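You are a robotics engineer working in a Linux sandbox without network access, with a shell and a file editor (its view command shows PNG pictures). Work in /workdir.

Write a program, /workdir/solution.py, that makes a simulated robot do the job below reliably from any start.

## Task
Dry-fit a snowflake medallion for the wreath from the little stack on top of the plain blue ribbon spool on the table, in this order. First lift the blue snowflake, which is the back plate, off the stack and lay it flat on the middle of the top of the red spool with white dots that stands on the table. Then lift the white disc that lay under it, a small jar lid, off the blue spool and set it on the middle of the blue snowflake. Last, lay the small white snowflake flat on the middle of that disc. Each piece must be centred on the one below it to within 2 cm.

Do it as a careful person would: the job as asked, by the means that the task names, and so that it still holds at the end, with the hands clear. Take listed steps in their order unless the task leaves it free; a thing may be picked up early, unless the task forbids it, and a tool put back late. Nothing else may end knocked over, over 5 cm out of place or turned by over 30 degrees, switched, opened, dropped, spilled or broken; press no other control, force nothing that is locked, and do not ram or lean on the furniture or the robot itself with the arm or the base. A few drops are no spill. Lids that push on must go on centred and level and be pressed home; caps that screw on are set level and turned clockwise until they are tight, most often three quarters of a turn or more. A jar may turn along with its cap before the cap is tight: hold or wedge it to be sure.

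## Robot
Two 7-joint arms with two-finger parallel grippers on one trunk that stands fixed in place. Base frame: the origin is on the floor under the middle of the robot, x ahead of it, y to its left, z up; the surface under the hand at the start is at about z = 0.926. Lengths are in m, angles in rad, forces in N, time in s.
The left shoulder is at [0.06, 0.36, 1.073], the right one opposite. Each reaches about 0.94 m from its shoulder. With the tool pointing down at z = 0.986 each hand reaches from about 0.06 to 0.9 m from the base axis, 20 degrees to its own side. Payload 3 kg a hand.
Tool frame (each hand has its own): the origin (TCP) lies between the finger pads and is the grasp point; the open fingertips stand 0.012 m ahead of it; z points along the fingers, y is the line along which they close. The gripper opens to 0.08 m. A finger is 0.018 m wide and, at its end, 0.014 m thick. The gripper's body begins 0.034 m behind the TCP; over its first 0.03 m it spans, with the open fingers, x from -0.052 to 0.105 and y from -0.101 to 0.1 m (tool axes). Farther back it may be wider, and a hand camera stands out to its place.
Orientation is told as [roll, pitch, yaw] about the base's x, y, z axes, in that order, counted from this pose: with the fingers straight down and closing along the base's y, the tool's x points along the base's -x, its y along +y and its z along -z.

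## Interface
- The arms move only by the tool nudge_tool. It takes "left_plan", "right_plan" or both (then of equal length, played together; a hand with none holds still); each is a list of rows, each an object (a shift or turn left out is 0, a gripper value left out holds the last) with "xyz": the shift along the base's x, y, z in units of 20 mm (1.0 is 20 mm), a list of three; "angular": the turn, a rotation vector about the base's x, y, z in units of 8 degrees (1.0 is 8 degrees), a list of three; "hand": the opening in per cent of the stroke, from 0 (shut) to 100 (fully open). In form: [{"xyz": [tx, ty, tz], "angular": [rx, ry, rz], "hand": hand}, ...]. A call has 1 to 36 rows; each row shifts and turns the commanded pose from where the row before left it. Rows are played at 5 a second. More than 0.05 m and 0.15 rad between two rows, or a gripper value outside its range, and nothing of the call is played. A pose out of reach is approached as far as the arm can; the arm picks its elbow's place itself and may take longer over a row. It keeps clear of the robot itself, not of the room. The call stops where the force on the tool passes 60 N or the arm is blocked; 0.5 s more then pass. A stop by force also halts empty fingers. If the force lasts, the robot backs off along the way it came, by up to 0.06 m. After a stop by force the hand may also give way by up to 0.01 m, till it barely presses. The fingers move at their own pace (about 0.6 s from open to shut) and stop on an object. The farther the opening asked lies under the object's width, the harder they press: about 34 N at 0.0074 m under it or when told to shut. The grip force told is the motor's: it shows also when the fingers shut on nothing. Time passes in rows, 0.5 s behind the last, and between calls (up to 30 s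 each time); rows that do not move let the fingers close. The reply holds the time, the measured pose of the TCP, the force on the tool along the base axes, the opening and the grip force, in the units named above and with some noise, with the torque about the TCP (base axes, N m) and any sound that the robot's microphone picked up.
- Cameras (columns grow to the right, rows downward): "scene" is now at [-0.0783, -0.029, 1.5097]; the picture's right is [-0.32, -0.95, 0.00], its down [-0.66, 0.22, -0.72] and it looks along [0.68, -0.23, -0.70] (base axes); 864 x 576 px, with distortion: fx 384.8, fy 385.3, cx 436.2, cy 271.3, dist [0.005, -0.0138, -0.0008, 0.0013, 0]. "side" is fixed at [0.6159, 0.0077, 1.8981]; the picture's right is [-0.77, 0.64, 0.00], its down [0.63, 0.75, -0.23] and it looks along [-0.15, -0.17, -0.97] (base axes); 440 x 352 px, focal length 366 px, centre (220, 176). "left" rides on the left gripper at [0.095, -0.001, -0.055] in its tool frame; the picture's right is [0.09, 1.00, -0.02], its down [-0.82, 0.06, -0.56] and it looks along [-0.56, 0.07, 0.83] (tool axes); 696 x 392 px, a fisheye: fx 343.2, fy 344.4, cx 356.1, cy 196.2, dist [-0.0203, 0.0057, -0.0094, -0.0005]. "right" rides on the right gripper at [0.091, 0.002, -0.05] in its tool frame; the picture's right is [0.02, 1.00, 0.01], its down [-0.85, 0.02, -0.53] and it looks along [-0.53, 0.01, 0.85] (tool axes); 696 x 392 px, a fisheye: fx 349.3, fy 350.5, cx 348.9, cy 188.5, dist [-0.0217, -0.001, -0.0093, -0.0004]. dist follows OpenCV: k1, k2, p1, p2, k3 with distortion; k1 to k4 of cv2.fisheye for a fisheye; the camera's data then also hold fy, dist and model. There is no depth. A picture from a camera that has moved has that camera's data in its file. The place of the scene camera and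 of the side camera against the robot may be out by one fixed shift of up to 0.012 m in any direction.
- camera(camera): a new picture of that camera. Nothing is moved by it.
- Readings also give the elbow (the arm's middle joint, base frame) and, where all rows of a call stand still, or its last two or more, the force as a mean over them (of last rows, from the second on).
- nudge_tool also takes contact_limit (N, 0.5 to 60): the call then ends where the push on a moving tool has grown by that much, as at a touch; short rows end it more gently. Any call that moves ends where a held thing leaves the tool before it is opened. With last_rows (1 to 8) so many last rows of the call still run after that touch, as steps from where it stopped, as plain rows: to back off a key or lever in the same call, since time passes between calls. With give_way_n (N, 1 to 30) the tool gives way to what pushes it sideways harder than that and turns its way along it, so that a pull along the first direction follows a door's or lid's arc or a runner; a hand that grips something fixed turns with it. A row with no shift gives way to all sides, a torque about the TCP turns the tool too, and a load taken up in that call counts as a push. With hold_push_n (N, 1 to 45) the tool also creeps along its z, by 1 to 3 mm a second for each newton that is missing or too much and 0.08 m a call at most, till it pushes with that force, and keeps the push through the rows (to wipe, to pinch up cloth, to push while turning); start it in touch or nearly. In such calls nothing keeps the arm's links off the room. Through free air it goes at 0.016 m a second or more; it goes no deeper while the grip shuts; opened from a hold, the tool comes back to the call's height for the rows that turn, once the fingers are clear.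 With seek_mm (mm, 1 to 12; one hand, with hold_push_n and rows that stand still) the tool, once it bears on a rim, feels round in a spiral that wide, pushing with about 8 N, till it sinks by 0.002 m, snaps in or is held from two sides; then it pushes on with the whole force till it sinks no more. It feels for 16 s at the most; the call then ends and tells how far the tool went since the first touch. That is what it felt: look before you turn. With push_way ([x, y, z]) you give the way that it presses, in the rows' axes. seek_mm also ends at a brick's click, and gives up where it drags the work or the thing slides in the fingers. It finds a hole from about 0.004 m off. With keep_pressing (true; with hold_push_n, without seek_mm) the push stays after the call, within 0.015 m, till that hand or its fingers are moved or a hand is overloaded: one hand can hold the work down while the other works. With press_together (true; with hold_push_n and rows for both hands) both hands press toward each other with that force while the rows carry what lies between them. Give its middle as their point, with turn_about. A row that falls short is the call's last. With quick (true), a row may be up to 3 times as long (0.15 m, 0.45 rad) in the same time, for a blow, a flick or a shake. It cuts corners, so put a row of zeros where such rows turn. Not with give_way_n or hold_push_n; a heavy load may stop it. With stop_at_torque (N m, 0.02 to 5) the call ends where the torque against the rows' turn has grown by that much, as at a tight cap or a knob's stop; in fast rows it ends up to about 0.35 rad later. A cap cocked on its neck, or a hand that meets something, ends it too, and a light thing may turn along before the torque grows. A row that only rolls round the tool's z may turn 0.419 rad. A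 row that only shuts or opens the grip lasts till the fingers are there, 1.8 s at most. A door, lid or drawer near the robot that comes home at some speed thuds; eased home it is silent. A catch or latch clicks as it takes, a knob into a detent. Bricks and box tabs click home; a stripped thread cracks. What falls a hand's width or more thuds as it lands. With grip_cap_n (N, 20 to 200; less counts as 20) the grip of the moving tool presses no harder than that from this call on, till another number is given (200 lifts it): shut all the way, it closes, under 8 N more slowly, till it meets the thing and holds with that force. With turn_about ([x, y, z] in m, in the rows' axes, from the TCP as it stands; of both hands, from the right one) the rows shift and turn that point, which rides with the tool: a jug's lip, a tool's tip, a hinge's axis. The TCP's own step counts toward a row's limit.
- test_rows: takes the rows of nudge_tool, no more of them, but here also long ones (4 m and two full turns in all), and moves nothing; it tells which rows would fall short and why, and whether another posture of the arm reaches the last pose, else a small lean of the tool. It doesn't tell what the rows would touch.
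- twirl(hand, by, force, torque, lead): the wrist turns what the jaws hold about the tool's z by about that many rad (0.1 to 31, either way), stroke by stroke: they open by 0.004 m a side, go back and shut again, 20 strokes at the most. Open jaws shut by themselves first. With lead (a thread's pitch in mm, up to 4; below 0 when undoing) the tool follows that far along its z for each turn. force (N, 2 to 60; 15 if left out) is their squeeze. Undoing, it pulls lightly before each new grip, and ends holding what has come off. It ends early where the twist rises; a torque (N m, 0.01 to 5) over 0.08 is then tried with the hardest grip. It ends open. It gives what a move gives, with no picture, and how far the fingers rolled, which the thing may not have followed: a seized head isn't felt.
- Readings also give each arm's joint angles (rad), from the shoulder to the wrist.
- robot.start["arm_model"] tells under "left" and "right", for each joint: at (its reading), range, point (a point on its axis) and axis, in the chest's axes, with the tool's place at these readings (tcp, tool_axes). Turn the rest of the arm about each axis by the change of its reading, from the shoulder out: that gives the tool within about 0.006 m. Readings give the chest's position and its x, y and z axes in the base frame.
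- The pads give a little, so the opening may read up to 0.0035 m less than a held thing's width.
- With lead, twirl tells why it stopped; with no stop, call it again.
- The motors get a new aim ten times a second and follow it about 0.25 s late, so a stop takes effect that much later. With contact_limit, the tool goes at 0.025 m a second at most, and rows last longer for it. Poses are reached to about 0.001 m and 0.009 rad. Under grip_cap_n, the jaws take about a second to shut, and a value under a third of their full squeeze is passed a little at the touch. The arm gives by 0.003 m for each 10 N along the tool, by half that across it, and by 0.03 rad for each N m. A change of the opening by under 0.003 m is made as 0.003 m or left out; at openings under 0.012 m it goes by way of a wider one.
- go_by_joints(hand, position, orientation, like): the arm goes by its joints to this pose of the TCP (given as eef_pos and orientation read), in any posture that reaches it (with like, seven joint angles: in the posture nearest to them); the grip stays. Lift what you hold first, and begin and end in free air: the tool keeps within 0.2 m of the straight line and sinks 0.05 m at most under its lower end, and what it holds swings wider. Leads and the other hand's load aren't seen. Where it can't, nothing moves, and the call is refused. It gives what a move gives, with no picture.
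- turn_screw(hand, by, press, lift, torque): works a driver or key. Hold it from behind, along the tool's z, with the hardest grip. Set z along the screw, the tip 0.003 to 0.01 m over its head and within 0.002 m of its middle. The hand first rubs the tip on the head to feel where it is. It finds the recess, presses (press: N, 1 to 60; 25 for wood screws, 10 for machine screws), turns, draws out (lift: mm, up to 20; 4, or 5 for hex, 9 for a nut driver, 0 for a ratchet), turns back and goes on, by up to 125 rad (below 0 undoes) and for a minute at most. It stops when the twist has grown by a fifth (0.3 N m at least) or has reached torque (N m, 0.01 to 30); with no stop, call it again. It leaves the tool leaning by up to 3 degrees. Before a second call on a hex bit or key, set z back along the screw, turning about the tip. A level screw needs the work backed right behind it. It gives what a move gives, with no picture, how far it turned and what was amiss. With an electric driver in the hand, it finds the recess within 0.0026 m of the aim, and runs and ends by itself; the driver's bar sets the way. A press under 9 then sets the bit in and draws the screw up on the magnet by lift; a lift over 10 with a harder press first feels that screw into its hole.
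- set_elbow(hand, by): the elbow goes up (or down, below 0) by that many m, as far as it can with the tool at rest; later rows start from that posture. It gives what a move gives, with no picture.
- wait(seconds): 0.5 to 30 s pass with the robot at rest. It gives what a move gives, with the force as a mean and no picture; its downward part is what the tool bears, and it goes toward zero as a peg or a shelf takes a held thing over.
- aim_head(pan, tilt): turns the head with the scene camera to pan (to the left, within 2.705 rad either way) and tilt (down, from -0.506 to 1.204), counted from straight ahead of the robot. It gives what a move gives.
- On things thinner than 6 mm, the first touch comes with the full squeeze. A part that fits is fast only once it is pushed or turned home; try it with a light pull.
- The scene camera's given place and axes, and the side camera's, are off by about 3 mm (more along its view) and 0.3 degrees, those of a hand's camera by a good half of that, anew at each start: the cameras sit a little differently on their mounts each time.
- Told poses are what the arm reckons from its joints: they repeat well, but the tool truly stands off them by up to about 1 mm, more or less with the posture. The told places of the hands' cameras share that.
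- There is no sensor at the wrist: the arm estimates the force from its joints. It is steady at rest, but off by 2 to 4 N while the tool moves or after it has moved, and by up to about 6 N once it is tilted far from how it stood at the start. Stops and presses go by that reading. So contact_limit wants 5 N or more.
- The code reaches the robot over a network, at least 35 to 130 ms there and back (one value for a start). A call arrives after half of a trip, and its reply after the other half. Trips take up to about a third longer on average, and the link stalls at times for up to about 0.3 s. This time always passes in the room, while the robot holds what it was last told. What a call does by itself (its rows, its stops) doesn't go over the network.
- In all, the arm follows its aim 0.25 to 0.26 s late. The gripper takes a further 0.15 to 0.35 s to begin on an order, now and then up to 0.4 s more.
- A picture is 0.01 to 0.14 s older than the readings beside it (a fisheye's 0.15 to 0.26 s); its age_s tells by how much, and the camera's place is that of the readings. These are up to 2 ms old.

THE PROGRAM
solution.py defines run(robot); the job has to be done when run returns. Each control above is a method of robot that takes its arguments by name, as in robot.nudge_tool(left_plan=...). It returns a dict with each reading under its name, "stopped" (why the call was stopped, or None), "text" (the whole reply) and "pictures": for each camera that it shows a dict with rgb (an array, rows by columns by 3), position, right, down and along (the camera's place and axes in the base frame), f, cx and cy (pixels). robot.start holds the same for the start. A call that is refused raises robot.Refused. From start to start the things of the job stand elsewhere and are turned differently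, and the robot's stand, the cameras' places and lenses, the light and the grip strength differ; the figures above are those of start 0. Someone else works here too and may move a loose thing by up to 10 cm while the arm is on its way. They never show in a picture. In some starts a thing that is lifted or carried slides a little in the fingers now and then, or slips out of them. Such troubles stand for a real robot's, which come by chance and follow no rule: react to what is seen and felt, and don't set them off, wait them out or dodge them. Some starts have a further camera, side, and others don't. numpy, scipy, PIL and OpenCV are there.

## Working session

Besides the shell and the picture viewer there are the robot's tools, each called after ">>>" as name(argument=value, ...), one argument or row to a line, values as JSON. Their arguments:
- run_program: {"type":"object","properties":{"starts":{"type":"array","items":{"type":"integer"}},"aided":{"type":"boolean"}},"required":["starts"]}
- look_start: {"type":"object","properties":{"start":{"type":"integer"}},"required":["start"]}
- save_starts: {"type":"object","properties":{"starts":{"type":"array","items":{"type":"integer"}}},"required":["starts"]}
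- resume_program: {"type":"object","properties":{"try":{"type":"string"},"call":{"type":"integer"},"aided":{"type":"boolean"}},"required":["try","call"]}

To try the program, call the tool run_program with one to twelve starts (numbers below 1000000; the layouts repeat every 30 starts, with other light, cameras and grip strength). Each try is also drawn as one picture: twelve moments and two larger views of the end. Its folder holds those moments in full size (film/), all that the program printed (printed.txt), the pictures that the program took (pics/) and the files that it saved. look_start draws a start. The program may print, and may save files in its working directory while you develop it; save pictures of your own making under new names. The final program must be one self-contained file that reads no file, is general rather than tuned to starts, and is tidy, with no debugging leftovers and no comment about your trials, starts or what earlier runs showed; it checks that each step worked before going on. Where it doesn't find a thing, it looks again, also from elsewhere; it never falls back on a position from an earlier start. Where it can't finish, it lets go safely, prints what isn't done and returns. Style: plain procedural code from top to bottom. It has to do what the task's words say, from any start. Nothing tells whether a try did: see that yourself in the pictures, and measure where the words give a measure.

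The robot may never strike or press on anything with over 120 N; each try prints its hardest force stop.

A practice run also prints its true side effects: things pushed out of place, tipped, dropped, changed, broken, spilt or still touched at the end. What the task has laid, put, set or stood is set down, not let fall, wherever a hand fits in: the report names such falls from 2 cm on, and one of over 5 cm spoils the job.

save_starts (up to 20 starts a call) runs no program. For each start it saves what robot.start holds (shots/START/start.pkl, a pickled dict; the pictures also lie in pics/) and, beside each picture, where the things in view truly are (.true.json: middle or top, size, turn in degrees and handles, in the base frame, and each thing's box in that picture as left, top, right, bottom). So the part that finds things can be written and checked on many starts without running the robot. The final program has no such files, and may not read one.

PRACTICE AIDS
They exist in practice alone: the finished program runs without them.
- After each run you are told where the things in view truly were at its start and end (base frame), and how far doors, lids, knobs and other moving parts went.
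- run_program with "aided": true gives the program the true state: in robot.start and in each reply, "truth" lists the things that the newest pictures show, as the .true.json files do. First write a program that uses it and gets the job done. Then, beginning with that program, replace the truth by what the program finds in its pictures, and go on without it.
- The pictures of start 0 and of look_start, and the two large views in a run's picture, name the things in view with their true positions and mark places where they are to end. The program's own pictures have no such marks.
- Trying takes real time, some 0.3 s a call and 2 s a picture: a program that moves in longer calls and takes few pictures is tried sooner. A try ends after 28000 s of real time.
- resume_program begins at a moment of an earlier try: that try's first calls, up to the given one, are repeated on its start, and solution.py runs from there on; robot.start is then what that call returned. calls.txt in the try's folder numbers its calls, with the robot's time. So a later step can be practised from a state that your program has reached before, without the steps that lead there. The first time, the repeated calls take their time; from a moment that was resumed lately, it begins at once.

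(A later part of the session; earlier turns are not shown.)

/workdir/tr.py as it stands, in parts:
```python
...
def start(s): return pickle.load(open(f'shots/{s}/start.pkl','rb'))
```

View /tmp/s.png

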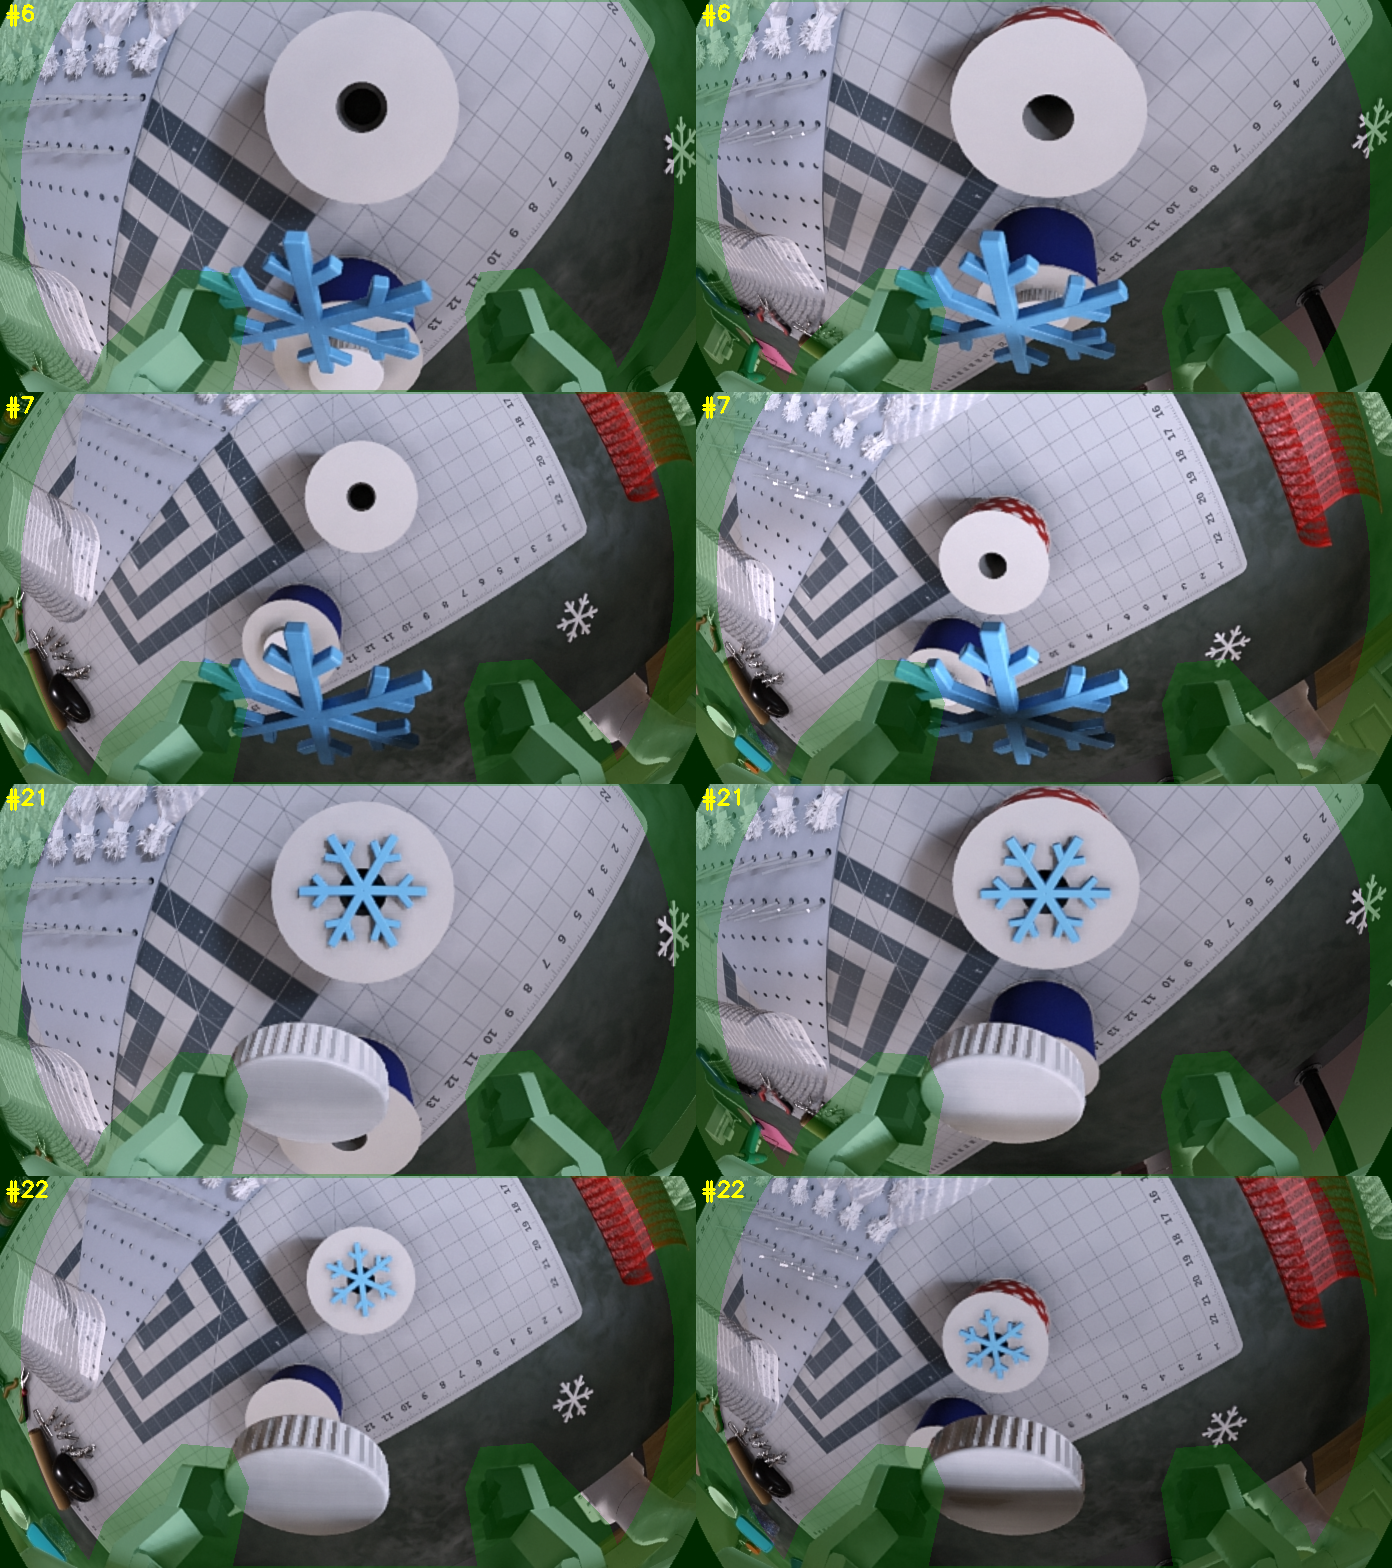

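```bash
cd /workdir
cat > exp_common.py <<'E'
import numpy as np
def tr(x,names=("blue snowflake ornament","white jar lid","white snowflake ornament","spare dotted ribbon spool")):
    return {t['name'][:10]:(np.round(np.array(t['centre'])*1000).astype(int).tolist(),t['tilt']) for t in x.get('truth') or [] if t['name'] in names}
def mv(robot,tag,rows,names,hand='right',**k):
    x=robot.nudge_tool(**{hand+'_plan':rows},**k)
    c=robot.camera(camera=hand)
    print(tag,x['time_s'],np.round(np.array(x[hand+'_eef_pos'])*1000,1),x[hand+'_orientation'],'op',x[hand+'_opening'],'g',x[hand+'_grip_force'],'F',x[hand+'_ft_force'],x['stopped'],tr(c,names))
    return x
E
cp exp_common.py solution.py; cat >> solution.py <<'E'
def run(robot):
    N=("blue snowflake ornament",)
    print(robot.start['text'])
    w=robot.start['right_opening']
    x=mv(robot,'still',[{}],N)
    for d in (0.003,0.006,0.009,0.018):
        x=mv(robot,'open',[{'hand':(w+d)/0.0008}]*3,N)
    print(x['text'])
    for i in range(3):
        x=mv(robot,'up',[{'xyz':[0,0,0.25]},{},{}],N)
E
```

```text
(no output)
```

>>> resume_program(
  try="015_start7",
  call=55,
  aided=true,
)

```text
start 7: the program ran to its end; ended at 102 s after 16 calls; force stops 0; side effects: snowflake is still touched; picture: runs/016_start7/film.png
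truly, at the start (base frame, m): blue snowflake ornament middle [0.63, 0.038, 0.998], turned -92.0 degrees; spare dotted ribbon spool middle [0.714, -0.107, 0.948], turned 46.0 degrees; white jar lid middle [0.63, 0.038, 0.99], turned -92.0 degrees; white snowflake ornament middle [0.422, -0.274, 0.912], turned -166.0 degrees; spare plain ribbon spool middle [0.63, 0.038, 0.948], turned -92.0 degrees; red hat mesh square middle [0.666, -0.482, 0.938], its own corners [[0.527, -0.436, 0.976], [0.529, -0.521, 0.992], [0.804, -0.522, 0.995], [0.802, -0.431, 0.977]], 54% lying open; cutting mat middle [0.864, 0.136, 0.911], turned -92.0 degrees; zip tie middle [0.886, 0.034, 0.941]; mesh petal middle [0.878, -0.167, 0.938], its own corners [[0.883, -0.084, 0.933], [0.863, -0.244, 0.943], [0.874, -0.246, 0.949], [0.89, -0.085, 0.933]], 61% lying open; wire clip jaw middle [0.761, 0.433, 0.923], turned to -0.0 degrees (shut 0.0, open 30.0); wire clip middle [0.77, 0.435, 0.924], turned -105.0 degrees
truly, at the end (base frame, m): blue snowflake ornament middle [0.718, -0.116, 1.005], turned -91.0 degrees; spare dotted ribbon spool middle [0.714, -0.107, 0.948], turned 46.0 degrees; white jar lid middle [0.63, 0.038, 0.99], turned -92.0 degrees; white snowflake ornament middle [0.422, -0.274, 0.912], turned -166.0 degrees; spare plain ribbon spool middle [0.63, 0.038, 0.948], turned -92.0 degrees; mesh petal middle [0.878, -0.167, 0.938], its own corners [[0.883, -0.084, 0.933], [0.863, -0.244, 0.943], [0.874, -0.246, 0.949], [0.89, -0.085, 0.933]], 61% lying open; zip tie middle [0.889, -0.016, 0.941]; zip tie middle [0.886, 0.034, 0.941]; mesh petal middle [0.908, -0.217, 0.941], its own corners [[0.899, -0.152, 0.944], [0.902, -0.297, 0.944], [0.916, -0.297, 0.95],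 [0.913, -0.152, 0.95]], 61% lying open; zip tie head end middle [0.895, 0.04, 0.932]; zip tie middle [0.928, 0.003, 0.941]; zip tie head end middle [0.937, 0.009, 0.932]; zip tie middle [0.922, 0.053, 0.941]; mesh petal middle [0.974, -0.16, 0.956], its own corners [[0.942, -0.088, 0.946], [0.997, -0.254, 0.973], [1.01, -0.249, 0.971], [0.955, -0.083, 0.949]], 68% lying open; zip tie head end middle [0.931, 0.059, 0.932]; mesh petal middle [0.963, -0.22, 0.944], its own corners [[0.942, -0.141, 0.944], [0.973, -0.318, 0.954], [0.987, -0.316, 0.956], [0.956, -0.139, 0.947]], 69% lying open
truly, parts that move: wire clip jaw turns from 0 (shut) to 30 (open) degrees: -0 at the start, -0 to -0 on the way, -0 at the end
0.1073, 0.9964]
right_orientation: [0.003, -0.005, 0.494]
right_ft_force: [0.1, -1.5, -0.2]
right_mean force: [0.11, -1.59, -0.24]
right_wrist_torque: [0.19, -0.02, -0.09]
right_opening: 0.0562
right_grip_force: 31.4
right_joint angles: [-0.047, 0.602, 0.534, 1.491, -0.319, 1.131, 0.051]
right_elbow: [0.299, -0.329, 1.2928]
right joints allow a turn about the tool's z of: [2.094, -4.014]
chest position: [0.0001, 0.0002, 1.073]
chest axes: [[1.0, 0.0, 0.0], [0.0, 1.0, 0.0], [0.0, 0.0, 1.0]]
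head pan, tilt: [-0.337, 0.85]
still 92.8 [ 715.  -107.2  996.4] [0.003, -0.005, 0.494] op 0.0562 g 31.3 F [0.0, -1.6, -0.3] None {'blue snowf': ([714, -107, 989], 1)}
open 94.1 [ 715.  -107.2  996.4] [0.003, -0.005, 0.485] op 0.0593 g 0.0 F [0.0, -1.1, 0.0] None {'blue snowf': ([715, -109, 991], 5)}
open 95.3 [ 715.  -107.2  996.4] [0.003, -0.005, 0.485] op 0.062 g 0.0 F [0.0, -1.0, -0.2] None {'blue snowf': ([715, -110, 991], 5)}
open 96.6 [ 715.  -107.2  996.4] [0.003, -0.005, 0.485] op 0.0651 g 0.1 F [0.0, -1.2, -0.2] None {'blue snowf': ([716, -111, 991], 5)}
open 98.2 [ 715.  -107.2  996.4] [0.003, -0.005, 0.485] op 0.0741 g 0.0 F [0.0, -1.3, -0.1] None {'blue snowf': ([718, -115, 991], 4)}
time_s: 98.2
left_eef_pos: [0.4491, 0.5296, 1.357]
left_orientation: [-0.005, 0.002, 0.002]
left_ft_force: [0.5, 0.0, 0.5]
left_mean force: [0.37, 0.08, 0.46]
left_wrist_torque: [-0.04, 0.11, 0.05]
left_opening: 0.08
left_grip_force: 0.2
left_joint angles: [-0.382, -0.314, -0.023, 1.663, -0.003, 1.796, -0.403]
left_elbow: [0.041, 0.3551, 1.3989]
right_eef_pos: [0.715, -0.1072, 0.9964]
right_orientation: [0.003, -0.005, 0.485]
right_ft_force: [0.0, -1.3, -0.1]
right_mean force: [0.03, -1.21, -0.09]
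right_wrist_torque: [0.13, -0.02, -0.03]
right_opening: 0.0741
right_grip_force: 0.0
right_joint angles: [-0.045, 0.602, 0.532, 1.491, -0.319, 1.131, 0.059]
right_elbow: [0.299, -0.329, 1.2928]
right joints allow a turn about the tool's z of: [2.094, -4.014]
chest position: [0.0001, 0.0002, 1.073]
chest axes: [[1.0, 0.0, 0.0], [0.0, 1.0, 0.0], [0.0, 0.0, 1.0]]
head pan, tilt: [-0.337, 0.85]
up 99.5 [ 714.9 -107.3 1001.4] [0.003, -0.005, 0.485] op 0.0741 g 0.0 F [0.6, -1.0, -0.3] None {'blue snowf': ([718, -116, 995], 4)}
up 100.7 [ 714.6 -107.2 1006.3] [0.004, -0.007, 0.485] op 0.0741 g 0.0 F [0.4, -0.8, 0.0] None {'blue snowf': ([718, -116, 1000], 4)}
up 101.9 [ 714.7 -107.7 1011.5] [0.003, -0.005, 0.485] op 0.0741 g 0.0 F [-0.4, 0.3, -0.8] None {'blue snowf': ([718, -116, 1005], 4)}
```

```bash
cd /workdir && cp exp_common.py solution.py; cat >> solution.py <<'E'
def run(robot):
    N=("blue snowflake ornament",)
    w=robot.start['right_opening']
    for k in range(5):
        x=mv(robot,'open',[{'hand':(w+0.008)/0.0008}]*3,N)
        x=mv(robot,'up',[{'xyz':[0,0,0.25]},{},{}],N)
        x=mv(robot,'down',[{'xyz':[0,0,-0.25]},{},{}],N)
        x=mv(robot,'shut',[{'hand':(w+0.004)/0.0008},{'hand':w/0.0008},{'hand':0},{},{}],N,grip_cap_n=35)
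E
```

```text
(no output)
```

>>> resume_program(
  try="015_start7",
  call=55,
  aided=true,
)

```text
start 7: the program ran to its end; ended at 122 s after 40 calls; force stops 0; side effects: snowflake is still touched; picture: runs/017_start7/film.png
truly, at the start (base frame, m): blue snowflake ornament middle [0.63, 0.038, 0.998], turned -92.0 degrees; spare dotted ribbon spool middle [0.714, -0.107, 0.948], turned 46.0 degrees; white jar lid middle [0.63, 0.038, 0.99], turned -92.0 degrees; white snowflake ornament middle [0.422, -0.274, 0.912], turned -166.0 degrees; spare plain ribbon spool middle [0.63, 0.038, 0.948], turned -92.0 degrees; red hat mesh square middle [0.666, -0.482, 0.938], its own corners [[0.527, -0.436, 0.976], [0.529, -0.521, 0.992], [0.804, -0.522, 0.995], [0.802, -0.431, 0.977]], 54% lying open; cutting mat middle [0.864, 0.136, 0.911], turned -92.0 degrees; zip tie middle [0.886, 0.034, 0.941]; mesh petal middle [0.878, -0.167, 0.938], its own corners [[0.883, -0.084, 0.933], [0.863, -0.244, 0.943], [0.874, -0.246, 0.949], [0.89, -0.085, 0.933]], 61% lying open; wire clip jaw middle [0.761, 0.433, 0.923], turned to -0.0 degrees (shut 0.0, open 30.0); wire clip middle [0.77, 0.435, 0.924], turned -105.0 degrees
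truly, at the end (base frame, m): blue snowflake ornament middle [0.713, -0.109, 0.986], turned -90.0 degrees; spare dotted ribbon spool middle [0.714, -0.107, 0.948], turned 46.0 degrees; white jar lid middle [0.63, 0.038, 0.99], turned -92.0 degrees; white snowflake ornament middle [0.422, -0.274, 0.912], turned -166.0 degrees; spare plain ribbon spool middle [0.63, 0.038, 0.948], turned -92.0 degrees; mesh petal middle [0.878, -0.167, 0.938], its own corners [[0.883, -0.084, 0.933], [0.863, -0.244, 0.943], [0.874, -0.246, 0.949], [0.89, -0.085, 0.933]], 61% lying open; zip tie middle [0.889, -0.016, 0.941]; zip tie head end middle [0.899, -0.01, 0.932]; zip tie middle [0.886, 0.034, 0.941]; mesh petal middle [0.908, -0.217, 0.941], its own corners [[0.899, -0.152, 0.944], [0.902, -0.297, 0.944], [0.916, -0.297, 0.95], [0.913, -0.152, 0.95]], 61% lying open; zip tie head end middle [0.895, 0.04, 0.932]; zip tie middle [0.928, 0.003, 0.941]; zip tie head end middle [0.937, 0.009, 0.932]; zip tie middle [0.922, 0.053, 0.941]; mesh petal middle [0.974, -0.16, 0.956], its own corners [[0.942, -0.088, 0.946], [0.997, -0.254, 0.973], [1.01, -0.249, 0.971], [0.955, -0.083, 0.949]], 68% lying open; zip tie head end middle [0.931, 0.059, 0.932]
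truly, parts that move: wire clip jaw turns from 0 (shut) to 30 (open) degrees: -0 at the start, -0 to -0 on the way, -0 at the end
64 g 0.0 F [0.4, -2.0, -0.4] None {'blue snowf': ([716, -111, 995], 5)}
down 96.2 [ 715.  -107.3  996.1] [0.004, -0.005, 0.485] op 0.064 g 0.1 F [0.9, -1.8, 0.0] None {'blue snowf': ([716, -111, 990], 4)}
shut 98.2 [ 715.  -107.4  996.1] [0.004, -0.005, 0.485] op 0.0562 g 32.9 F [0.9, -1.7, 0.0] None {'blue snowf': ([714, -108, 990], 4)}
open 99.7 [ 715.  -107.4  996.1] [0.004, -0.005, 0.485] op 0.0644 g 0.1 F [0.9, -1.7, -0.2] None {'blue snowf': ([715, -111, 990], 5)}
up 100.9 [ 715.1 -107.3 1001.1] [0.003, -0.007, 0.485] op 0.0644 g 0.1 F [1.2, -2.3, -0.6] None {'blue snowf': ([715, -111, 995], 3)}
down 102.2 [ 715.2 -107.2  996.2] [0.004, -0.005, 0.485] op 0.0644 g 0.2 F [0.6, -1.7, 0.5] None {'blue snowf': ([715, -111, 989], 2)}
shut 104.0 [ 715.2 -107.2  996.3] [0.004, -0.007, 0.485] op 0.0569 g 30.4 F [0.5, -1.5, 0.7] None {'blue snowf': ([714, -109, 989], 2)}
open 105.5 [ 715.2 -107.3  996.3] [0.004, -0.007, 0.485] op 0.064 g 0.2 F [0.6, -1.5, 0.6] None {'blue snowf': ([715, -111, 989], 2)}
up 106.7 [ 714.9 -107.7 1001.4] [0.004, -0.007, 0.485] op 0.064 g 0.0 F [0.4, -1.8, -0.5] None {'blue snowf': ([715, -111, 994], 1)}
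down 108.0 [ 715.1 -107.5  996.4] [0.004, -0.007, 0.485] op 0.064 g 0.3 F [-0.7, -0.3, 0.2] None {'blue snowf': ([715, -111, 986], 0)}
shut 110.0 [ 715.1 -107.5  996.4] [0.004, -0.007, 0.485] op 0.0569 g 31.6 F [-0.7, -0.3, 0.1] None {'blue snowf': ([713, -109, 986], 0)}
open 111.7 [ 715.1 -107.5  996.4] [0.004, -0.007, 0.485] op 0.064 g 0.1 F [-0.8, -0.5, 0.3] None {'blue snowf': ([713, -109, 986], 0)}
up 112.9 [ 714.9 -107.7 1000.8] [0.004, -0.007, 0.485] op 0.064 g 0.0 F [-0.1, -0.7, 0.4] None {'blue snowf': ([713, -109, 986], 0)}
down 114.4 [ 714.9 -107.5  996.4] [0.004, -0.007, 0.485] op 0.064 g 0.1 F [-0.4, -0.2, -0.3] None {'blue snowf': ([713, -109, 986], 0)}
shut 116.0 [ 714.9 -107.6  996.5] [0.004, -0.007, 0.485] op 0.0569 g 33.0 F [-0.4, -0.2, -0.2] None {'blue snowf': ([713, -109, 986], 0)}
open 117.7 [ 714.9 -107.6  996.5] [0.004, -0.007, 0.485] op 0.064 g 0.2 F [-0.5, -0.2, -0.3] None {'blue snowf': ([713, -109, 986], 0)}
up 118.9 [ 714.9 -107.5 1001.2] [0.004, -0.007, 0.485] op 0.064 g 0.1 F [0.8, -1.0, -0.3] None {'blue snowf': ([713, -109, 986], 0)}
down 120.2 [ 715.3 -107.4  996.1] [0.004, -0.007, 0.485] op 0.064 g 0.0 F [0.6, -1.2, 0.0] None {'blue snowf': ([713, -109, 986], 0)}
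shut 122.0 [ 715.3 -107.4  996.2] [0.004, -0.007, 0.485] op 0.0569 g 31.0 F [0.4, -1.2, 0.0] None {'blue snowf': ([713, -109, 986], 0)}
```

```bash
cd /workdir && cp exp_common.py solution.py; cat >> solution.py <<'E'
def run(robot):
    N=("blue snowflake ornament",)
    w=robot.start['right_opening']; yaw=0.49
    Y=np.array([-np.sin(yaw),np.cos(yaw),0])
    x=mv(robot,'open',[{'hand':(w+0.008)/0.0008}]*3,N)
    r=(Y*0.1/np.radians(8)).tolist(); m=(-Y*0.1/np.radians(8)).tolist()
    x=mv(robot,'rock',[{'angular':r,'xyz':[0,0,0.05]},{'angular':r},{'angular':m},{'angular':m},{'angular':m},{'angular':m},{'angular':r},{'angular':r},{},{}],N)
    x=mv(robot,'up',[{'xyz':[0,0,0.25]},{},{}],N)
    x=mv(robot,'down',[{'xyz':[0,0,-0.25]},{},{}],N)
    x=mv(robot,'shake',[{'xyz':[0,0,0.5]},{'xyz':[0,0,-0.5]},{'xyz':[0,0,0.5]},{'xyz':[0,0,-0.5]},{},{}],N,quick=True)
    x=mv(robot,'up',[{'xyz':[0,0,0.25]},{},{}],N)
    for k in range(12):
        x=mv(robot,'hold',[{}]*10,N)
E
```

```text
(no output)
```

>>> resume_program(
  try="015_start7",
  call=55,
  aided=true,
)

```text
start 7: the program ran to its end; ended at 134 s after 36 calls; force stops 0; side effects: snowflake is still touched; snowflake does not stay where it was left; picture: runs/018_start7/film.png
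truly, at the start (base frame, m): blue snowflake ornament middle [0.63, 0.038, 0.998], turned -92.0 degrees; spare dotted ribbon spool middle [0.714, -0.107, 0.948], turned 46.0 degrees; white jar lid middle [0.63, 0.038, 0.99], turned -92.0 degrees; white snowflake ornament middle [0.422, -0.274, 0.912], turned -166.0 degrees; spare plain ribbon spool middle [0.63, 0.038, 0.948], turned -92.0 degrees; red hat mesh square middle [0.666, -0.482, 0.938], its own corners [[0.527, -0.436, 0.976], [0.529, -0.521, 0.992], [0.804, -0.522, 0.995], [0.802, -0.431, 0.977]], 54% lying open; cutting mat middle [0.864, 0.136, 0.911], turned -92.0 degrees; zip tie middle [0.886, 0.034, 0.941]; mesh petal middle [0.878, -0.167, 0.938], its own corners [[0.883, -0.084, 0.933], [0.863, -0.244, 0.943], [0.874, -0.246, 0.949], [0.89, -0.085, 0.933]], 61% lying open; wire clip jaw middle [0.761, 0.433, 0.923], turned to -0.0 degrees (shut 0.0, open 30.0); wire clip middle [0.77, 0.435, 0.924], turned -105.0 degrees
truly, at the end (base frame, m): blue snowflake ornament middle [0.716, -0.111, 0.994], turned -91.0 degrees; spare dotted ribbon spool middle [0.714, -0.107, 0.948], turned 46.0 degrees; white jar lid middle [0.63, 0.038, 0.99], turned -92.0 degrees; white snowflake ornament middle [0.422, -0.274, 0.912], turned -166.0 degrees; spare plain ribbon spool middle [0.63, 0.038, 0.948], turned -92.0 degrees; mesh petal middle [0.878, -0.167, 0.938], its own corners [[0.883, -0.084, 0.933], [0.863, -0.244, 0.943], [0.874, -0.246, 0.949], [0.89, -0.085, 0.933]], 61% lying open; zip tie middle [0.889, -0.016, 0.941]; zip tie middle [0.886, 0.034, 0.941]; mesh petal middle [0.908, -0.217, 0.941], its own corners [[0.899, -0.152, 0.944], [0.902, -0.297, 0.944], [0.916, -0.297, 0.95],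 [0.913, -0.152, 0.95]], 61% lying open; zip tie head end middle [0.895, 0.04, 0.932]; zip tie middle [0.928, 0.003, 0.941]; zip tie head end middle [0.937, 0.009, 0.932]; zip tie middle [0.922, 0.053, 0.941]; mesh petal middle [0.974, -0.16, 0.956], its own corners [[0.942, -0.088, 0.946], [0.997, -0.254, 0.973], [1.01, -0.249, 0.971], [0.955, -0.083, 0.949]], 68% lying open; zip tie head end middle [0.931, 0.059, 0.932]; mesh petal middle [0.963, -0.22, 0.944], its own corners [[0.942, -0.141, 0.944], [0.973, -0.318, 0.954], [0.987, -0.316, 0.956], [0.956, -0.139, 0.947]], 69% lying open
truly, parts that move: wire clip jaw turns from 0 (shut) to 30 (open) degrees: -0 at the start, -0 to -0 on the way, -0 at the end
open 93.6 [ 715.  -107.2  996.4] [0.004, -0.005, 0.485] op 0.064 g 0.0 F [-0.2, -1.9, -0.1] None {'blue snowf': ([716, -111, 991], 5)}
rock 96.3 [ 714.9 -107.6  996.9] [-0.005, -0.007, 0.487] op 0.064 g 0.1 F [0.5, -1.2, -0.5] None {'blue snowf': ([716, -111, 992], 5)}
up 97.6 [ 714.8 -107.7 1002.1] [-0.005, -0.007, 0.487] op 0.064 g 0.1 F [0.4, -0.8, -0.3] None {'blue snowf': ([716, -112, 996], 4)}
down 98.8 [ 715.  -107.6  997.3] [-0.005, -0.007, 0.487] op 0.064 g 0.0 F [0.5, -1.0, -0.1] None {'blue snowf': ([716, -111, 991], 4)}
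shake 100.8 [ 714.9 -107.3  996.8] [-0.005, -0.007, 0.487] op 0.064 g 0.0 F [1.0, -2.1, 0.3] None {'blue snowf': ([716, -111, 991], 3)}
up 102.1 [ 714.8 -107.3 1002.3] [-0.005, -0.007, 0.487] op 0.064 g 0.0 F [-0.2, -1.1, -0.5] None {'blue snowf': ([716, -111, 996], 3)}
hold 104.7 [ 714.8 -107.3 1002.1] [-0.005, -0.007, 0.487] op 0.064 g 0.1 F [-0.3, -1.1, -0.5] None {'blue snowf': ([716, -111, 996], 3)}
hold 107.4 [ 714.8 -107.3 1002.1] [-0.005, -0.007, 0.487] op 0.064 g 0.1 F [-0.1, -1.0, -0.5] None {'blue snowf': ([716, -111, 996], 2)}
hold 110.0 [ 714.8 -107.3 1002.1] [-0.005, -0.007, 0.487] op 0.064 g 0.0 F [-0.2, -1.0, -0.5] None {'blue snowf': ([716, -111, 995], 2)}
hold 112.7 [ 714.8 -107.3 1002.1] [-0.005, -0.007, 0.487] op 0.064 g 0.1 F [-0.1, -1.2, -0.5] None {'blue snowf': ([716, -111, 995], 2)}
hold 115.3 [ 714.8 -107.3 1002.1] [-0.005, -0.007, 0.487] op 0.064 g 0.1 F [-0.1, -1.2, -0.6] None {'blue snowf': ([716, -111, 995], 1)}
hold 118.0 [ 714.8 -107.3 1002.1] [-0.005, -0.007, 0.487] op 0.064 g 0.0 F [-0.2, -1.0, -0.4] None {'blue snowf': ([716, -111, 995], 1)}
hold 120.6 [ 714.8 -107.3 1002.1] [-0.005, -0.007, 0.487] op 0.064 g 0.1 F [-0.2, -1.0, -0.5] None {'blue snowf': ([716, -111, 995], 1)}
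hold 123.3 [ 714.8 -107.3 1002.1] [-0.005, -0.007, 0.487] op 0.064 g 0.0 F [-0.1, -1.1, -0.4] None {'blue snowf': ([716, -111, 995], 1)}
hold 125.9 [ 714.8 -107.3 1002.1] [-0.005, -0.007, 0.487] op 0.064 g 0.0 F [0.0, -1.1, -0.5] None {'blue snowf': ([716, -111, 995], 1)}
hold 128.7 [ 714.8 -107.3 1002.1] [-0.005, -0.007, 0.487] op 0.064 g 0.0 F [-0.2, -1.0, -0.5] None {'blue snowf': ([716, -111, 995], 0)}
hold 131.3 [ 714.8 -107.3 1002.1] [-0.005, -0.007, 0.487] op 0.064 g 0.0 F [-0.1, -1.1, -0.5] None {'blue snowf': ([716, -111, 995], 0)}
hold 134.0 [ 714.8 -107.3 1002.1] [-0.005, -0.007, 0.487] op 0.064 g 0.0 F [-0.2, -1.2, -0.4] None {'blue snowf': ([716, -111, 994], 0)}
```

```bash
cd /workdir && cat runs/018_start7/printed.txt
```

```text
open 93.6 [ 715.  -107.2  996.4] [0.004, -0.005, 0.485] op 0.064 g 0.0 F [-0.2, -1.9, -0.1] None {'blue snowf': ([716, -111, 991], 5)}
rock 96.3 [ 714.9 -107.6  996.9] [-0.005, -0.007, 0.487] op 0.064 g 0.1 F [0.5, -1.2, -0.5] None {'blue snowf': ([716, -111, 992], 5)}
up 97.6 [ 714.8 -107.7 1002.1] [-0.005, -0.007, 0.487] op 0.064 g 0.1 F [0.4, -0.8, -0.3] None {'blue snowf': ([716, -112, 996], 4)}
down 98.8 [ 715.  -107.6  997.3] [-0.005, -0.007, 0.487] op 0.064 g 0.0 F [0.5, -1.0, -0.1] None {'blue snowf': ([716, -111, 991], 4)}
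shake 100.8 [ 714.9 -107.3  996.8] [-0.005, -0.007, 0.487] op 0.064 g 0.0 F [1.0, -2.1, 0.3] None {'blue snowf': ([716, -111, 991], 3)}
up 102.1 [ 714.8 -107.3 1002.3] [-0.005, -0.007, 0.487] op 0.064 g 0.0 F [-0.2, -1.1, -0.5] None {'blue snowf': ([716, -111, 996], 3)}
hold 104.7 [ 714.8 -107.3 1002.1] [-0.005, -0.007, 0.487] op 0.064 g 0.1 F [-0.3, -1.1, -0.5] None {'blue snowf': ([716, -111, 996], 3)}
hold 107.4 [ 714.8 -107.3 1002.1] [-0.005, -0.007, 0.487] op 0.064 g 0.1 F [-0.1, -1.0, -0.5] None {'blue snowf': ([716, -111, 996], 2)}
hold 110.0 [ 714.8 -107.3 1002.1] [-0.005, -0.007, 0.487] op 0.064 g 0.0 F [-0.2, -1.0, -0.5] None {'blue snowf': ([716, -111, 995], 2)}
hold 112.7 [ 714.8 -107.3 1002.1] [-0.005, -0.007, 0.487] op 0.064 g 0.1 F [-0.1, -1.2, -0.5] None {'blue snowf': ([716, -111, 995], 2)}
hold 115.3 [ 714.8 -107.3 1002.1] [-0.005, -0.007, 0.487] op 0.064 g 0.1 F [-0.1, -1.2, -0.6] None {'blue snowf': ([716, -111, 995], 1)}
hold 118.0 [ 714.8 -107.3 1002.1] [-0.005, -0.007, 0.487] op 0.064 g 0.0 F [-0.2, -1.0, -0.4] None {'blue snowf': ([716, -111, 995], 1)}
hold 120.6 [ 714.8 -107.3 1002.1] [-0.005, -0.007, 0.487] op 0.064 g 0.1 F [-0.2, -1.0, -0.5] None {'blue snowf': ([716, -111, 995], 1)}
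hold 123.3 [ 714.8 -107.3 1002.1] [-0.005, -0.007, 0.487] op 0.064 g 0.0 F [-0.1, -1.1, -0.4] None {'blue snowf': ([716, -111, 995], 1)}
hold 125.9 [ 714.8 -107.3 1002.1] [-0.005, -0.007, 0.487] op 0.064 g 0.0 F [0.0, -1.1, -0.5] None {'blue snowf': ([716, -111, 995], 1)}
hold 128.7 [ 714.8 -107.3 1002.1] [-0.005, -0.007, 0.487] op 0.064 g 0.0 F [-0.2, -1.0, -0.5] None {'blue snowf': ([716, -111, 995], 0)}
hold 131.3 [ 714.8 -107.3 1002.1] [-0.005, -0.007, 0.487] op 0.064 g 0.0 F [-0.1, -1.1, -0.5] None {'blue snowf': ([716, -111, 995], 0)}
hold 134.0 [ 714.8 -107.3 1002.1] [-0.005, -0.007, 0.487] op 0.064 g 0.0 F [-0.2, -1.2, -0.4] None {'blue snowf': ([716, -111, 994], 0)}
```

```bash
cd /workdir && cat > exp_common.py <<'E'
import numpy as np
from scipy.spatial.transform import Rotation as R
LOG=open('log.txt','w')
def P(*a): print(*a,file=LOG,flush=True)
S={}
def T(name):
    for t in S['x'].get('truth') or []:
        if t['name']==name: return t
def C(name): return np.array(T(name)['centre'])
def call(rows,**k):
    S['x']=S['r'].nudge_tool(**{S['h']+'_plan':rows},**k); return S['x']
def pos(): return np.array(S['x'][S['h']+'_eef_pos'])
def ori(): return np.array(S['x'][S['h']+'_orientation'])
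def op(): return S['x'][S['h']+'_opening']
def go(p,o=None,pace=0.01,**k):
    d=np.array(p)-pos(); rv=np.zeros(3) if o is None else (R.from_euler('xyz',o)*R.from_euler('xyz',ori()).inv()).as_rotvec()
    n=int(max(1,np.ceil(np.linalg.norm(d)/pace),np.ceil(np.linalg.norm(rv)/0.1)))
    return call([{'xyz':(d/n/0.02).tolist(),'angular':(rv/n/np.radians(8)).tolist()}]*n+[{},{}],**k)
def hand(w,then=None,F=35):
    ws=[*np.arange(op()-0.0032,w,-0.0032),w]
    return call([{'hand':float(min(100,v/0.0008))} for v in ws+[w if then is None else then]*3],grip_cap_n=F)
def mm(v): return np.round(np.array(v)*1000,1).tolist()
E
cp exp_common.py solution.py; cat >> solution.py <<'E'
def run(robot):
    S.update(r=robot,h='right'); call([{}]); robot.camera(camera='right'); call([{}])
    N="blue snowflake ornament"; P(T(N))
    home=C(N); rng=np.random.default_rng(1)
    for F in (35,20):
      for dz in (8,8,8,9,10,11,12,7,6,5,4,3,2,1,0):
        c=C(N); yaw=0.493+rng.uniform(-.05,.05)+np.radians((T(N)['yaw']+92+30)%60-30) if 'yaw' in T(N) else 0.493
        go([c[0],c[1],home[2]+dz/1000],[0,0,yaw])
        hand(0.05,0,F); w=op()
        go(pos()+[0,0,0.005]); go([home[0],home[1],pos()[2]-0.0045])
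        c0=C(N); hand(w+0.010); c1=C(N); t1=T(N)['tilt']
        out=''
        if np.linalg.norm(c1-c0)>0.003:
            for k in range(4):
                go(pos()-[0,0,0.002]); c2=C(N); hand(op()+0.004); c3=C(N); out+=' down%d:%s'%(k,mm(c3-c2))
                if np.linalg.norm(c3-c2)<0.0012: break
        P('F',F,'dz',dz,'w',w,'moved',mm(c1-c0),t1,out,'rel',mm(c0-pos()))
        hand(0.075)
E
```

```text
(no output)
```

>>> resume_program(
  try="015_start7",
  call=48,
  aided=true,
)

```text
start 7: the program ran to its end; ended at 507 s after 217 calls; force stops 0; side effects: kit jar/cap was dropped, not set down; picture: runs/019_start7/film.png
truly, at the start (base frame, m): blue snowflake ornament middle [0.63, 0.038, 0.998], turned -92.0 degrees; spare dotted ribbon spool middle [0.714, -0.107, 0.948], turned 46.0 degrees; white jar lid middle [0.63, 0.038, 0.99], turned -92.0 degrees; white snowflake ornament middle [0.422, -0.274, 0.912], turned -166.0 degrees; spare plain ribbon spool middle [0.63, 0.038, 0.948], turned -92.0 degrees; red hat mesh square middle [0.666, -0.482, 0.938], its own corners [[0.527, -0.436, 0.976], [0.529, -0.521, 0.992], [0.804, -0.522, 0.995], [0.802, -0.431, 0.977]], 54% lying open; cutting mat middle [0.864, 0.136, 0.911], turned -92.0 degrees; zip tie middle [0.886, 0.034, 0.941]; mesh petal middle [0.878, -0.167, 0.938], its own corners [[0.883, -0.084, 0.933], [0.863, -0.244, 0.943], [0.874, -0.246, 0.949], [0.89, -0.085, 0.933]], 61% lying open; wire clip jaw middle [0.761, 0.433, 0.923], turned to -0.0 degrees (shut 0.0, open 30.0); wire clip middle [0.77, 0.435, 0.924], turned -105.0 degrees
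truly, at the end (base frame, m): blue snowflake ornament middle [0.675, 0.115, 0.914], turned -39.0 degrees; spare dotted ribbon spool middle [0.714, -0.107, 0.948], turned 46.0 degrees; white jar lid middle [0.658, 0.12, 0.923], turned -110.0 degrees; white snowflake ornament middle [0.422, -0.274, 0.912], turned -166.0 degrees; spare plain ribbon spool middle [0.635, 0.029, 0.948], turned -89.0 degrees; zip tie middle [0.886, 0.034, 0.941]; cutting mat middle [0.864, 0.136, 0.911], turned -92.0 degrees; zip tie middle [0.889, -0.016, 0.941]; zip tie head end middle [0.895, 0.04, 0.932]; zip tie head end middle [0.899, -0.01, 0.932]; zip tie middle [0.922, 0.053, 0.941]; zip tie middle [0.928, 0.003, 0.941]; zip tie head end middle [0.931, 0.059, 0.932]; zip tie head end middle [0.937, 0.009, 0.932]; mesh petal middle [0.878, -0.167, 0.938], its own corners [[0.883, -0.084, 0.933], [0.863, -0.244, 0.943], [0.874, -0.246, 0.949], [0.89, -0.085, 0.933]], 61% lying open; zip tie middle [0.957, 0.074, 0.941]
truly, parts that move: wire clip jaw turns from 0 (shut) to 30 (open) degrees: -0 at the start, -0 to -0 on the way, -0 at the end
```

```bash
cd /workdir && cat runs/019_start7/log.txt
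```

```text
{'name': 'blue snowflake ornament', 'centre': [0.63, 0.038, 0.998], 'size': [0.071, 0.062, 0.004], 'yaw': -92.0, 'tilt': 0, 'foot_top_z': [0.996, 1.0]}
F 35 dz 8 w 0.0562 moved [2.0, -5.0, 1.0] 2  down0:[1.0, -1.0, -2.0] down1:[0.0, -2.0, -2.0] down2:[0.0, 0.0, -4.0] down3:[0.0, 0.0, -1.0] rel [-1.0, 0.0, 0.6]
F 35 dz 8 w 0.0562 moved [-3.0, 6.0, 4.0] 7  down0:[-2.0, 3.0, 3.0] down1:[-1.0, 2.0, 0.0] down2:[-1.0, 1.0, -1.0] down3:[0.0, 0.0, 0.0] rel [0.3, -0.6, 1.2]
F 35 dz 8 w 0.048 moved [-2.0, 5.0, -1.0] 18  down0:[-1.0, 2.0, 0.0] down1:[0.0, 0.0, -3.0] down2:[1.0, -1.0, -10.0] down3:[0.0, 0.0, 0.0] rel [1.2, -3.8, 10.2]
F 35 dz 9 w 0.0562 moved [0.0, 0.0, -1.0] 0  rel [1.3, 0.8, -8.8]
F 35 dz 10 w 0.0562 moved [0.0, 0.0, -1.0] 0  rel [-0.7, -0.6, -9.0]
F 35 dz 11 w 0.0562 moved [0.0, 0.0, -1.0] 0  rel [-0.6, 0.4, -10.7]
F 35 dz 12 w 0.0569 moved [0.0, 0.0, -1.0] 0  rel [-0.5, 0.1, -11.3]
F 35 dz 7 w 0.0562 moved [0.0, 0.0, -1.0] 0  rel [-0.7, 0.4, -6.7]
F 35 dz 6 w 0.0562 moved [0.0, 0.0, 0.0] 0  rel [-0.1, 0.2, -6.1]
F 35 dz 5 w 0.0573 moved [0.0, 0.0, -1.0] 0  rel [-0.2, -0.3, -4.5]
F 35 dz 4 w 0.0566 moved [-2.0, 4.0, -1.0] 1  down0:[0.0, 0.0, 0.0] rel [1.1, 0.1, -1.3]
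F 35 dz 3 w 0.0558 moved [0.0, 0.0, -1.0] 0  rel [0.0, -0.5, -3.0]
F 35 dz 2 w 0.0566 moved [2.0, -4.0, 2.0] 4  down0:[1.0, -2.0, 0.0] down1:[1.0, -2.0, -1.0] down2:[1.0, -2.0, -1.0] down3:[0.0, 1.0, 0.0] rel [-0.5, -0.7, 3.7]
F 35 dz 1 w 0.0491 moved [-1.0, 2.0, 0.0] 7  rel [-2.1, 3.7, 5.8]
F 35 dz 0 w 0.0488 moved [0.0, 0.0, 0.0] 0  rel [45.2, 76.7, -85.2]
F 20 dz 8 w 0.0491 moved [0.0, 0.0, 0.0] 0  rel [44.2, 77.2, -92.5]
F 20 dz 8 w 0.0491 moved [0.0, 0.0, 0.0] 0  rel [45.3, 77.1, -92.3]
F 20 dz 8 w 0.0491 moved [0.0, 0.0, 0.0] 0  rel [45.0, 77.4, -92.7]
F 20 dz 9 w 0.0491 moved [0.0, 0.0, 0.0] 0  rel [45.4, 77.1, -93.0]
F 20 dz 10 w 0.0 moved [0.0, 0.0, 0.0] 0  rel [45.7, 77.0, -94.1]
F 20 dz 11 w 0.0 moved [0.0, 0.0, 0.0] 0  rel [45.3, 77.0, -95.9]
F 20 dz 12 w 0.0 moved [0.0, 0.0, 0.0] 0  rel [45.0, 77.6, -96.1]
F 20 dz 7 w 0.0 moved [0.0, 0.0, 0.0] 0  rel [44.6, 77.2, -91.2]
F 20 dz 6 w 0.0 moved [0.0, 0.0, 0.0] 0  rel [44.9, 77.1, -90.7]
F 20 dz 5 w 0.0 moved [0.0, 0.0, 0.0] 0  rel [44.5, 77.1, -89.5]
F 20 dz 4 w 0.0 moved [0.0, 0.0, 0.0] 0  rel [45.8, 76.8, -88.7]
F 20 dz 3 w 0.0 moved [0.0, 0.0, 0.0] 0  rel [44.8, 77.2, -87.4]
F 20 dz 2 w 0.0 moved [0.0, 0.0, 0.0] 0  rel [45.0, 77.0, -85.5]
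F 20 dz 1 w 0.0 moved [0.0, 0.0, 0.0] 0  rel [45.2, 77.2, -85.4]
F 20 dz 0 w 0.0 moved [0.0, 0.0, 0.0] 0  rel [45.0, 76.0, -84.1]
```

```bash
cd /workdir && cp exp_common.py solution.py; cat >> solution.py <<'E'
def run(robot):
    S.update(r=robot,h='right'); call([{}]); robot.camera(camera='right'); call([{}])
    N="blue snowflake ornament"
    def L(tag): P(tag,S['x']['time_s'],mm(pos()),ori().tolist(),'op',op(),'flake',mm(C(N)),T(N)['tilt'],T(N)['yaw'],S['x']['stopped'],S['x']['right_ft_force'])
    home=C(N); rng=np.random.default_rng(1)
    for F in (35,):
      for dz in (8,8):
        c=C(N); yaw=0.493+rng.uniform(-.05,.05)+np.radians((T(N)['yaw']+92+30)%60-30) if 'yaw' in T(N) else 0.493
        go([c[0],c[1],home[2]+dz/1000],[0,0,yaw]); L('at')
        hand(0.05,0,F); L('grip')
        go(pos()+[0,0,0.005]); L('up'); go([home[0],home[1],pos()[2]-0.0045]); L('down')
        w=op(); hand(w+0.010); L('open'); robot.camera(camera='right')
        for k in range(4):
                go(pos()-[0,0,0.002]); L(' d'); hand(op()+0.004); L(' o')
        hand(0.075)
E
```

```text
(no output)
```

>>> resume_program(
  try="015_start7",
  call=48,
  aided=true,
)

```text
start 7: the program ran to its end; ended at 118 s after 33 calls; force stops 0; side effects: the hand isn't clear of snowflake; picture: runs/020_start7/film.png
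truly, at the start (base frame, m): blue snowflake ornament middle [0.63, 0.038, 0.998], turned -92.0 degrees; spare dotted ribbon spool middle [0.714, -0.107, 0.948], turned 46.0 degrees; white jar lid middle [0.63, 0.038, 0.99], turned -92.0 degrees; white snowflake ornament middle [0.422, -0.274, 0.912], turned -166.0 degrees; spare plain ribbon spool middle [0.63, 0.038, 0.948], turned -92.0 degrees; red hat mesh square middle [0.666, -0.482, 0.938], its own corners [[0.527, -0.436, 0.976], [0.529, -0.521, 0.992], [0.804, -0.522, 0.995], [0.802, -0.431, 0.977]], 54% lying open; cutting mat middle [0.864, 0.136, 0.911], turned -92.0 degrees; zip tie middle [0.886, 0.034, 0.941]; mesh petal middle [0.878, -0.167, 0.938], its own corners [[0.883, -0.084, 0.933], [0.863, -0.244, 0.943], [0.874, -0.246, 0.949], [0.89, -0.085, 0.933]], 61% lying open; wire clip jaw middle [0.761, 0.433, 0.923], turned to -0.0 degrees (shut 0.0, open 30.0); wire clip middle [0.77, 0.435, 0.924], turned -105.0 degrees
truly, at the end (base frame, m): blue snowflake ornament middle [0.629, 0.037, 0.998], turned -88.0 degrees; spare dotted ribbon spool middle [0.714, -0.107, 0.948], turned 46.0 degrees; white jar lid middle [0.632, 0.035, 0.99], turned -91.0 degrees; white snowflake ornament middle [0.422, -0.274, 0.912], turned -166.0 degrees; spare plain ribbon spool middle [0.63, 0.038, 0.948], turned -92.0 degrees; zip tie middle [0.886, 0.034, 0.941]; cutting mat middle [0.864, 0.136, 0.911], turned -92.0 degrees; zip tie head end middle [0.895, 0.04, 0.932]; zip tie middle [0.922, 0.053, 0.941]; zip tie head end middle [0.931, 0.059, 0.932]; mesh petal middle [0.878, -0.167, 0.938], its own corners [[0.883, -0.084, 0.933], [0.863, -0.244, 0.943], [0.874, -0.246, 0.949], [0.89, -0.085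, 0.933]], 61% lying open; zip tie middle [0.957, 0.074, 0.941]; zip tie middle [0.961, 0.025, 0.941]; zip tie head end middle [0.968, 0.08, 0.932]; zip tie head end middle [0.971, 0.03, 0.932]; zip tie middle [0.998, 0.042, 0.941]
truly, parts that move: wire clip jaw turns from 0 (shut) to 30 (open) degrees: -0 at the start, -0 to -0 on the way, -0 at the end
```

```bash
cd /workdir && cat runs/020_start7/log.txt; ls runs/020_start7/pics
```

```text
at 77.9 [629.9, 37.9, 1006.4] [-0.002, -0.005, 0.49] op 0.08 flake [630.0, 38.0, 998.0] 0 -92.0 None [0.6, -1.5, 0.3]
grip 81.7 [630.0, 37.8, 1006.5] [-0.002, -0.005, 0.499] op 0.0562 flake [630.0, 38.0, 999.0] 0 -92.0 None [0.2, -2.0, 0.3]
up 82.8 [629.9, 38.0, 1011.5] [-0.002, -0.005, 0.499] op 0.0558 flake [630.0, 38.0, 1004.0] 0 -92.0 None [0.1, -2.7, -0.9]
down 84.0 [630.2, 37.8, 1007.5] [-0.002, -0.005, 0.499] op 0.0558 flake [630.0, 38.0, 999.0] 0 -92.0 None [0.0, -0.6, 0.1]
open 85.8 [630.2, 37.9, 1007.5] [-0.002, -0.005, 0.499] op 0.0659 flake [632.0, 34.0, 1001.0] 4 -91.0 None [0.2, -0.7, 0.1]
 d 87.0 [630.1, 37.7, 1005.5] [-0.002, -0.005, 0.499] op 0.0659 flake [632.0, 34.0, 1000.0] 5 -91.0 None [0.4, -0.6, 0.2]
 o 88.4 [630.1, 37.7, 1005.5] [-0.002, -0.005, 0.499] op 0.0698 flake [633.0, 32.0, 999.0] 4 -91.0 None [0.2, -0.6, 0.2]
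 d 89.5 [629.9, 37.9, 1003.2] [-0.002, -0.005, 0.499] op 0.0698 flake [633.0, 32.0, 1003.0] 15 -92.0 None [1.1, -0.7, 0.1]
 o 90.9 [629.9, 37.9, 1003.2] [-0.002, -0.005, 0.49] op 0.0737 flake [634.0, 30.0, 1001.0] 12 -92.0 None [0.9, -1.0, -0.1]
 d 92.1 [629.8, 37.7, 1001.3] [-0.002, -0.005, 0.49] op 0.0737 flake [634.0, 29.0, 1003.0] 20 -93.0 None [0.1, -1.0, 0.2]
 o 93.4 [629.8, 37.7, 1001.3] [-0.002, -0.005, 0.49] op 0.078 flake [634.0, 29.0, 998.0] 0 -91.0 None [0.1, -0.9, 0.1]
 d 94.6 [629.8, 37.9, 999.5] [-0.002, -0.005, 0.49] op 0.078 flake [634.0, 29.0, 998.0] 0 -91.0 None [0.7, -1.5, -0.6]
 o 96.0 [629.8, 37.9, 999.5] [-0.002, -0.005, 0.49] op 0.078 flake [634.0, 29.0, 998.0] 0 -91.0 None [0.7, -1.3, -0.5]
at 98.7 [634.3, 30.6, 1005.4] [0.005, 0.002, 0.564] op 0.0749 flake [634.0, 30.0, 998.0] 0 -91.0 None [0.5, -1.0, -0.8]
grip 101.9 [634.3, 30.5, 1005.6] [0.005, 0.0, 0.564] op 0.0566 flake [633.0, 30.0, 999.0] 0 -88.0 None [0.4, -1.0, 0.2]
up 103.0 [634.3, 30.5, 1010.7] [0.005, 0.0, 0.564] op 0.0566 flake [633.0, 30.0, 1004.0] 0 -88.0 None [0.7, -0.8, 0.4]
down 104.2 [629.7, 37.6, 1005.7] [0.005, 0.0, 0.564] op 0.0566 flake [629.0, 37.0, 999.0] 0 -88.0 None [1.5, -0.6, 0.3]
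open 106.0 [629.7, 37.6, 1005.8] [0.005, 0.0, 0.564] op 0.0667 flake [629.0, 37.0, 998.0] 0 -88.0 None [1.5, -0.6, 0.4]
 d 107.2 [629.7, 37.6, 1003.7] [0.005, 0.0, 0.564] op 0.0667 flake [629.0, 37.0, 998.0] 0 -88.0 None [1.5, -0.8, 0.0]
 o 108.8 [629.7, 37.6, 1003.8] [0.005, 0.0, 0.564] op 0.0706 flake [629.0, 37.0, 998.0] 0 -88.0 None [1.5, -0.9, 0.1]
 d 110.0 [629.8, 37.5, 1001.8] [0.005, 0.0, 0.564] op 0.0706 flake [629.0, 37.0, 998.0] 0 -88.0 None [1.1, -0.8, 0.5]
 o 111.5 [629.9, 37.5, 1001.9] [0.005, 0.0, 0.564] op 0.0745 flake [629.0, 37.0, 998.0] 0 -88.0 None [1.1, -0.9, 0.5]
 d 112.7 [629.6, 37.5, 999.7] [0.005, 0.0, 0.564] op 0.0745 flake [629.0, 37.0, 998.0] 0 -88.0 None [1.2, -0.9, 0.5]
 o 114.1 [629.6, 37.4, 999.7] [0.005, 0.0, 0.564] op 0.0784 flake [629.0, 37.0, 998.0] 0 -88.0 None [1.2, -1.1, 0.5]
 d 115.2 [629.6, 37.4, 997.7] [0.005, 0.0, 0.564] op 0.0784 flake [629.0, 37.0, 998.0] 0 -88.0 None [0.8, -0.5, 0.4]
 o 116.6 [629.6, 37.4, 997.7] [0.005, 0.0, 0.564] op 0.0784 flake [629.0, 37.0, 998.0] 0 -88.0 None [0.8, -0.4, 0.5]
060_right.json
060_right.png
062_right.json
062_right.png
070_right.json
070_right.png
089_right.json
089_right.png
```

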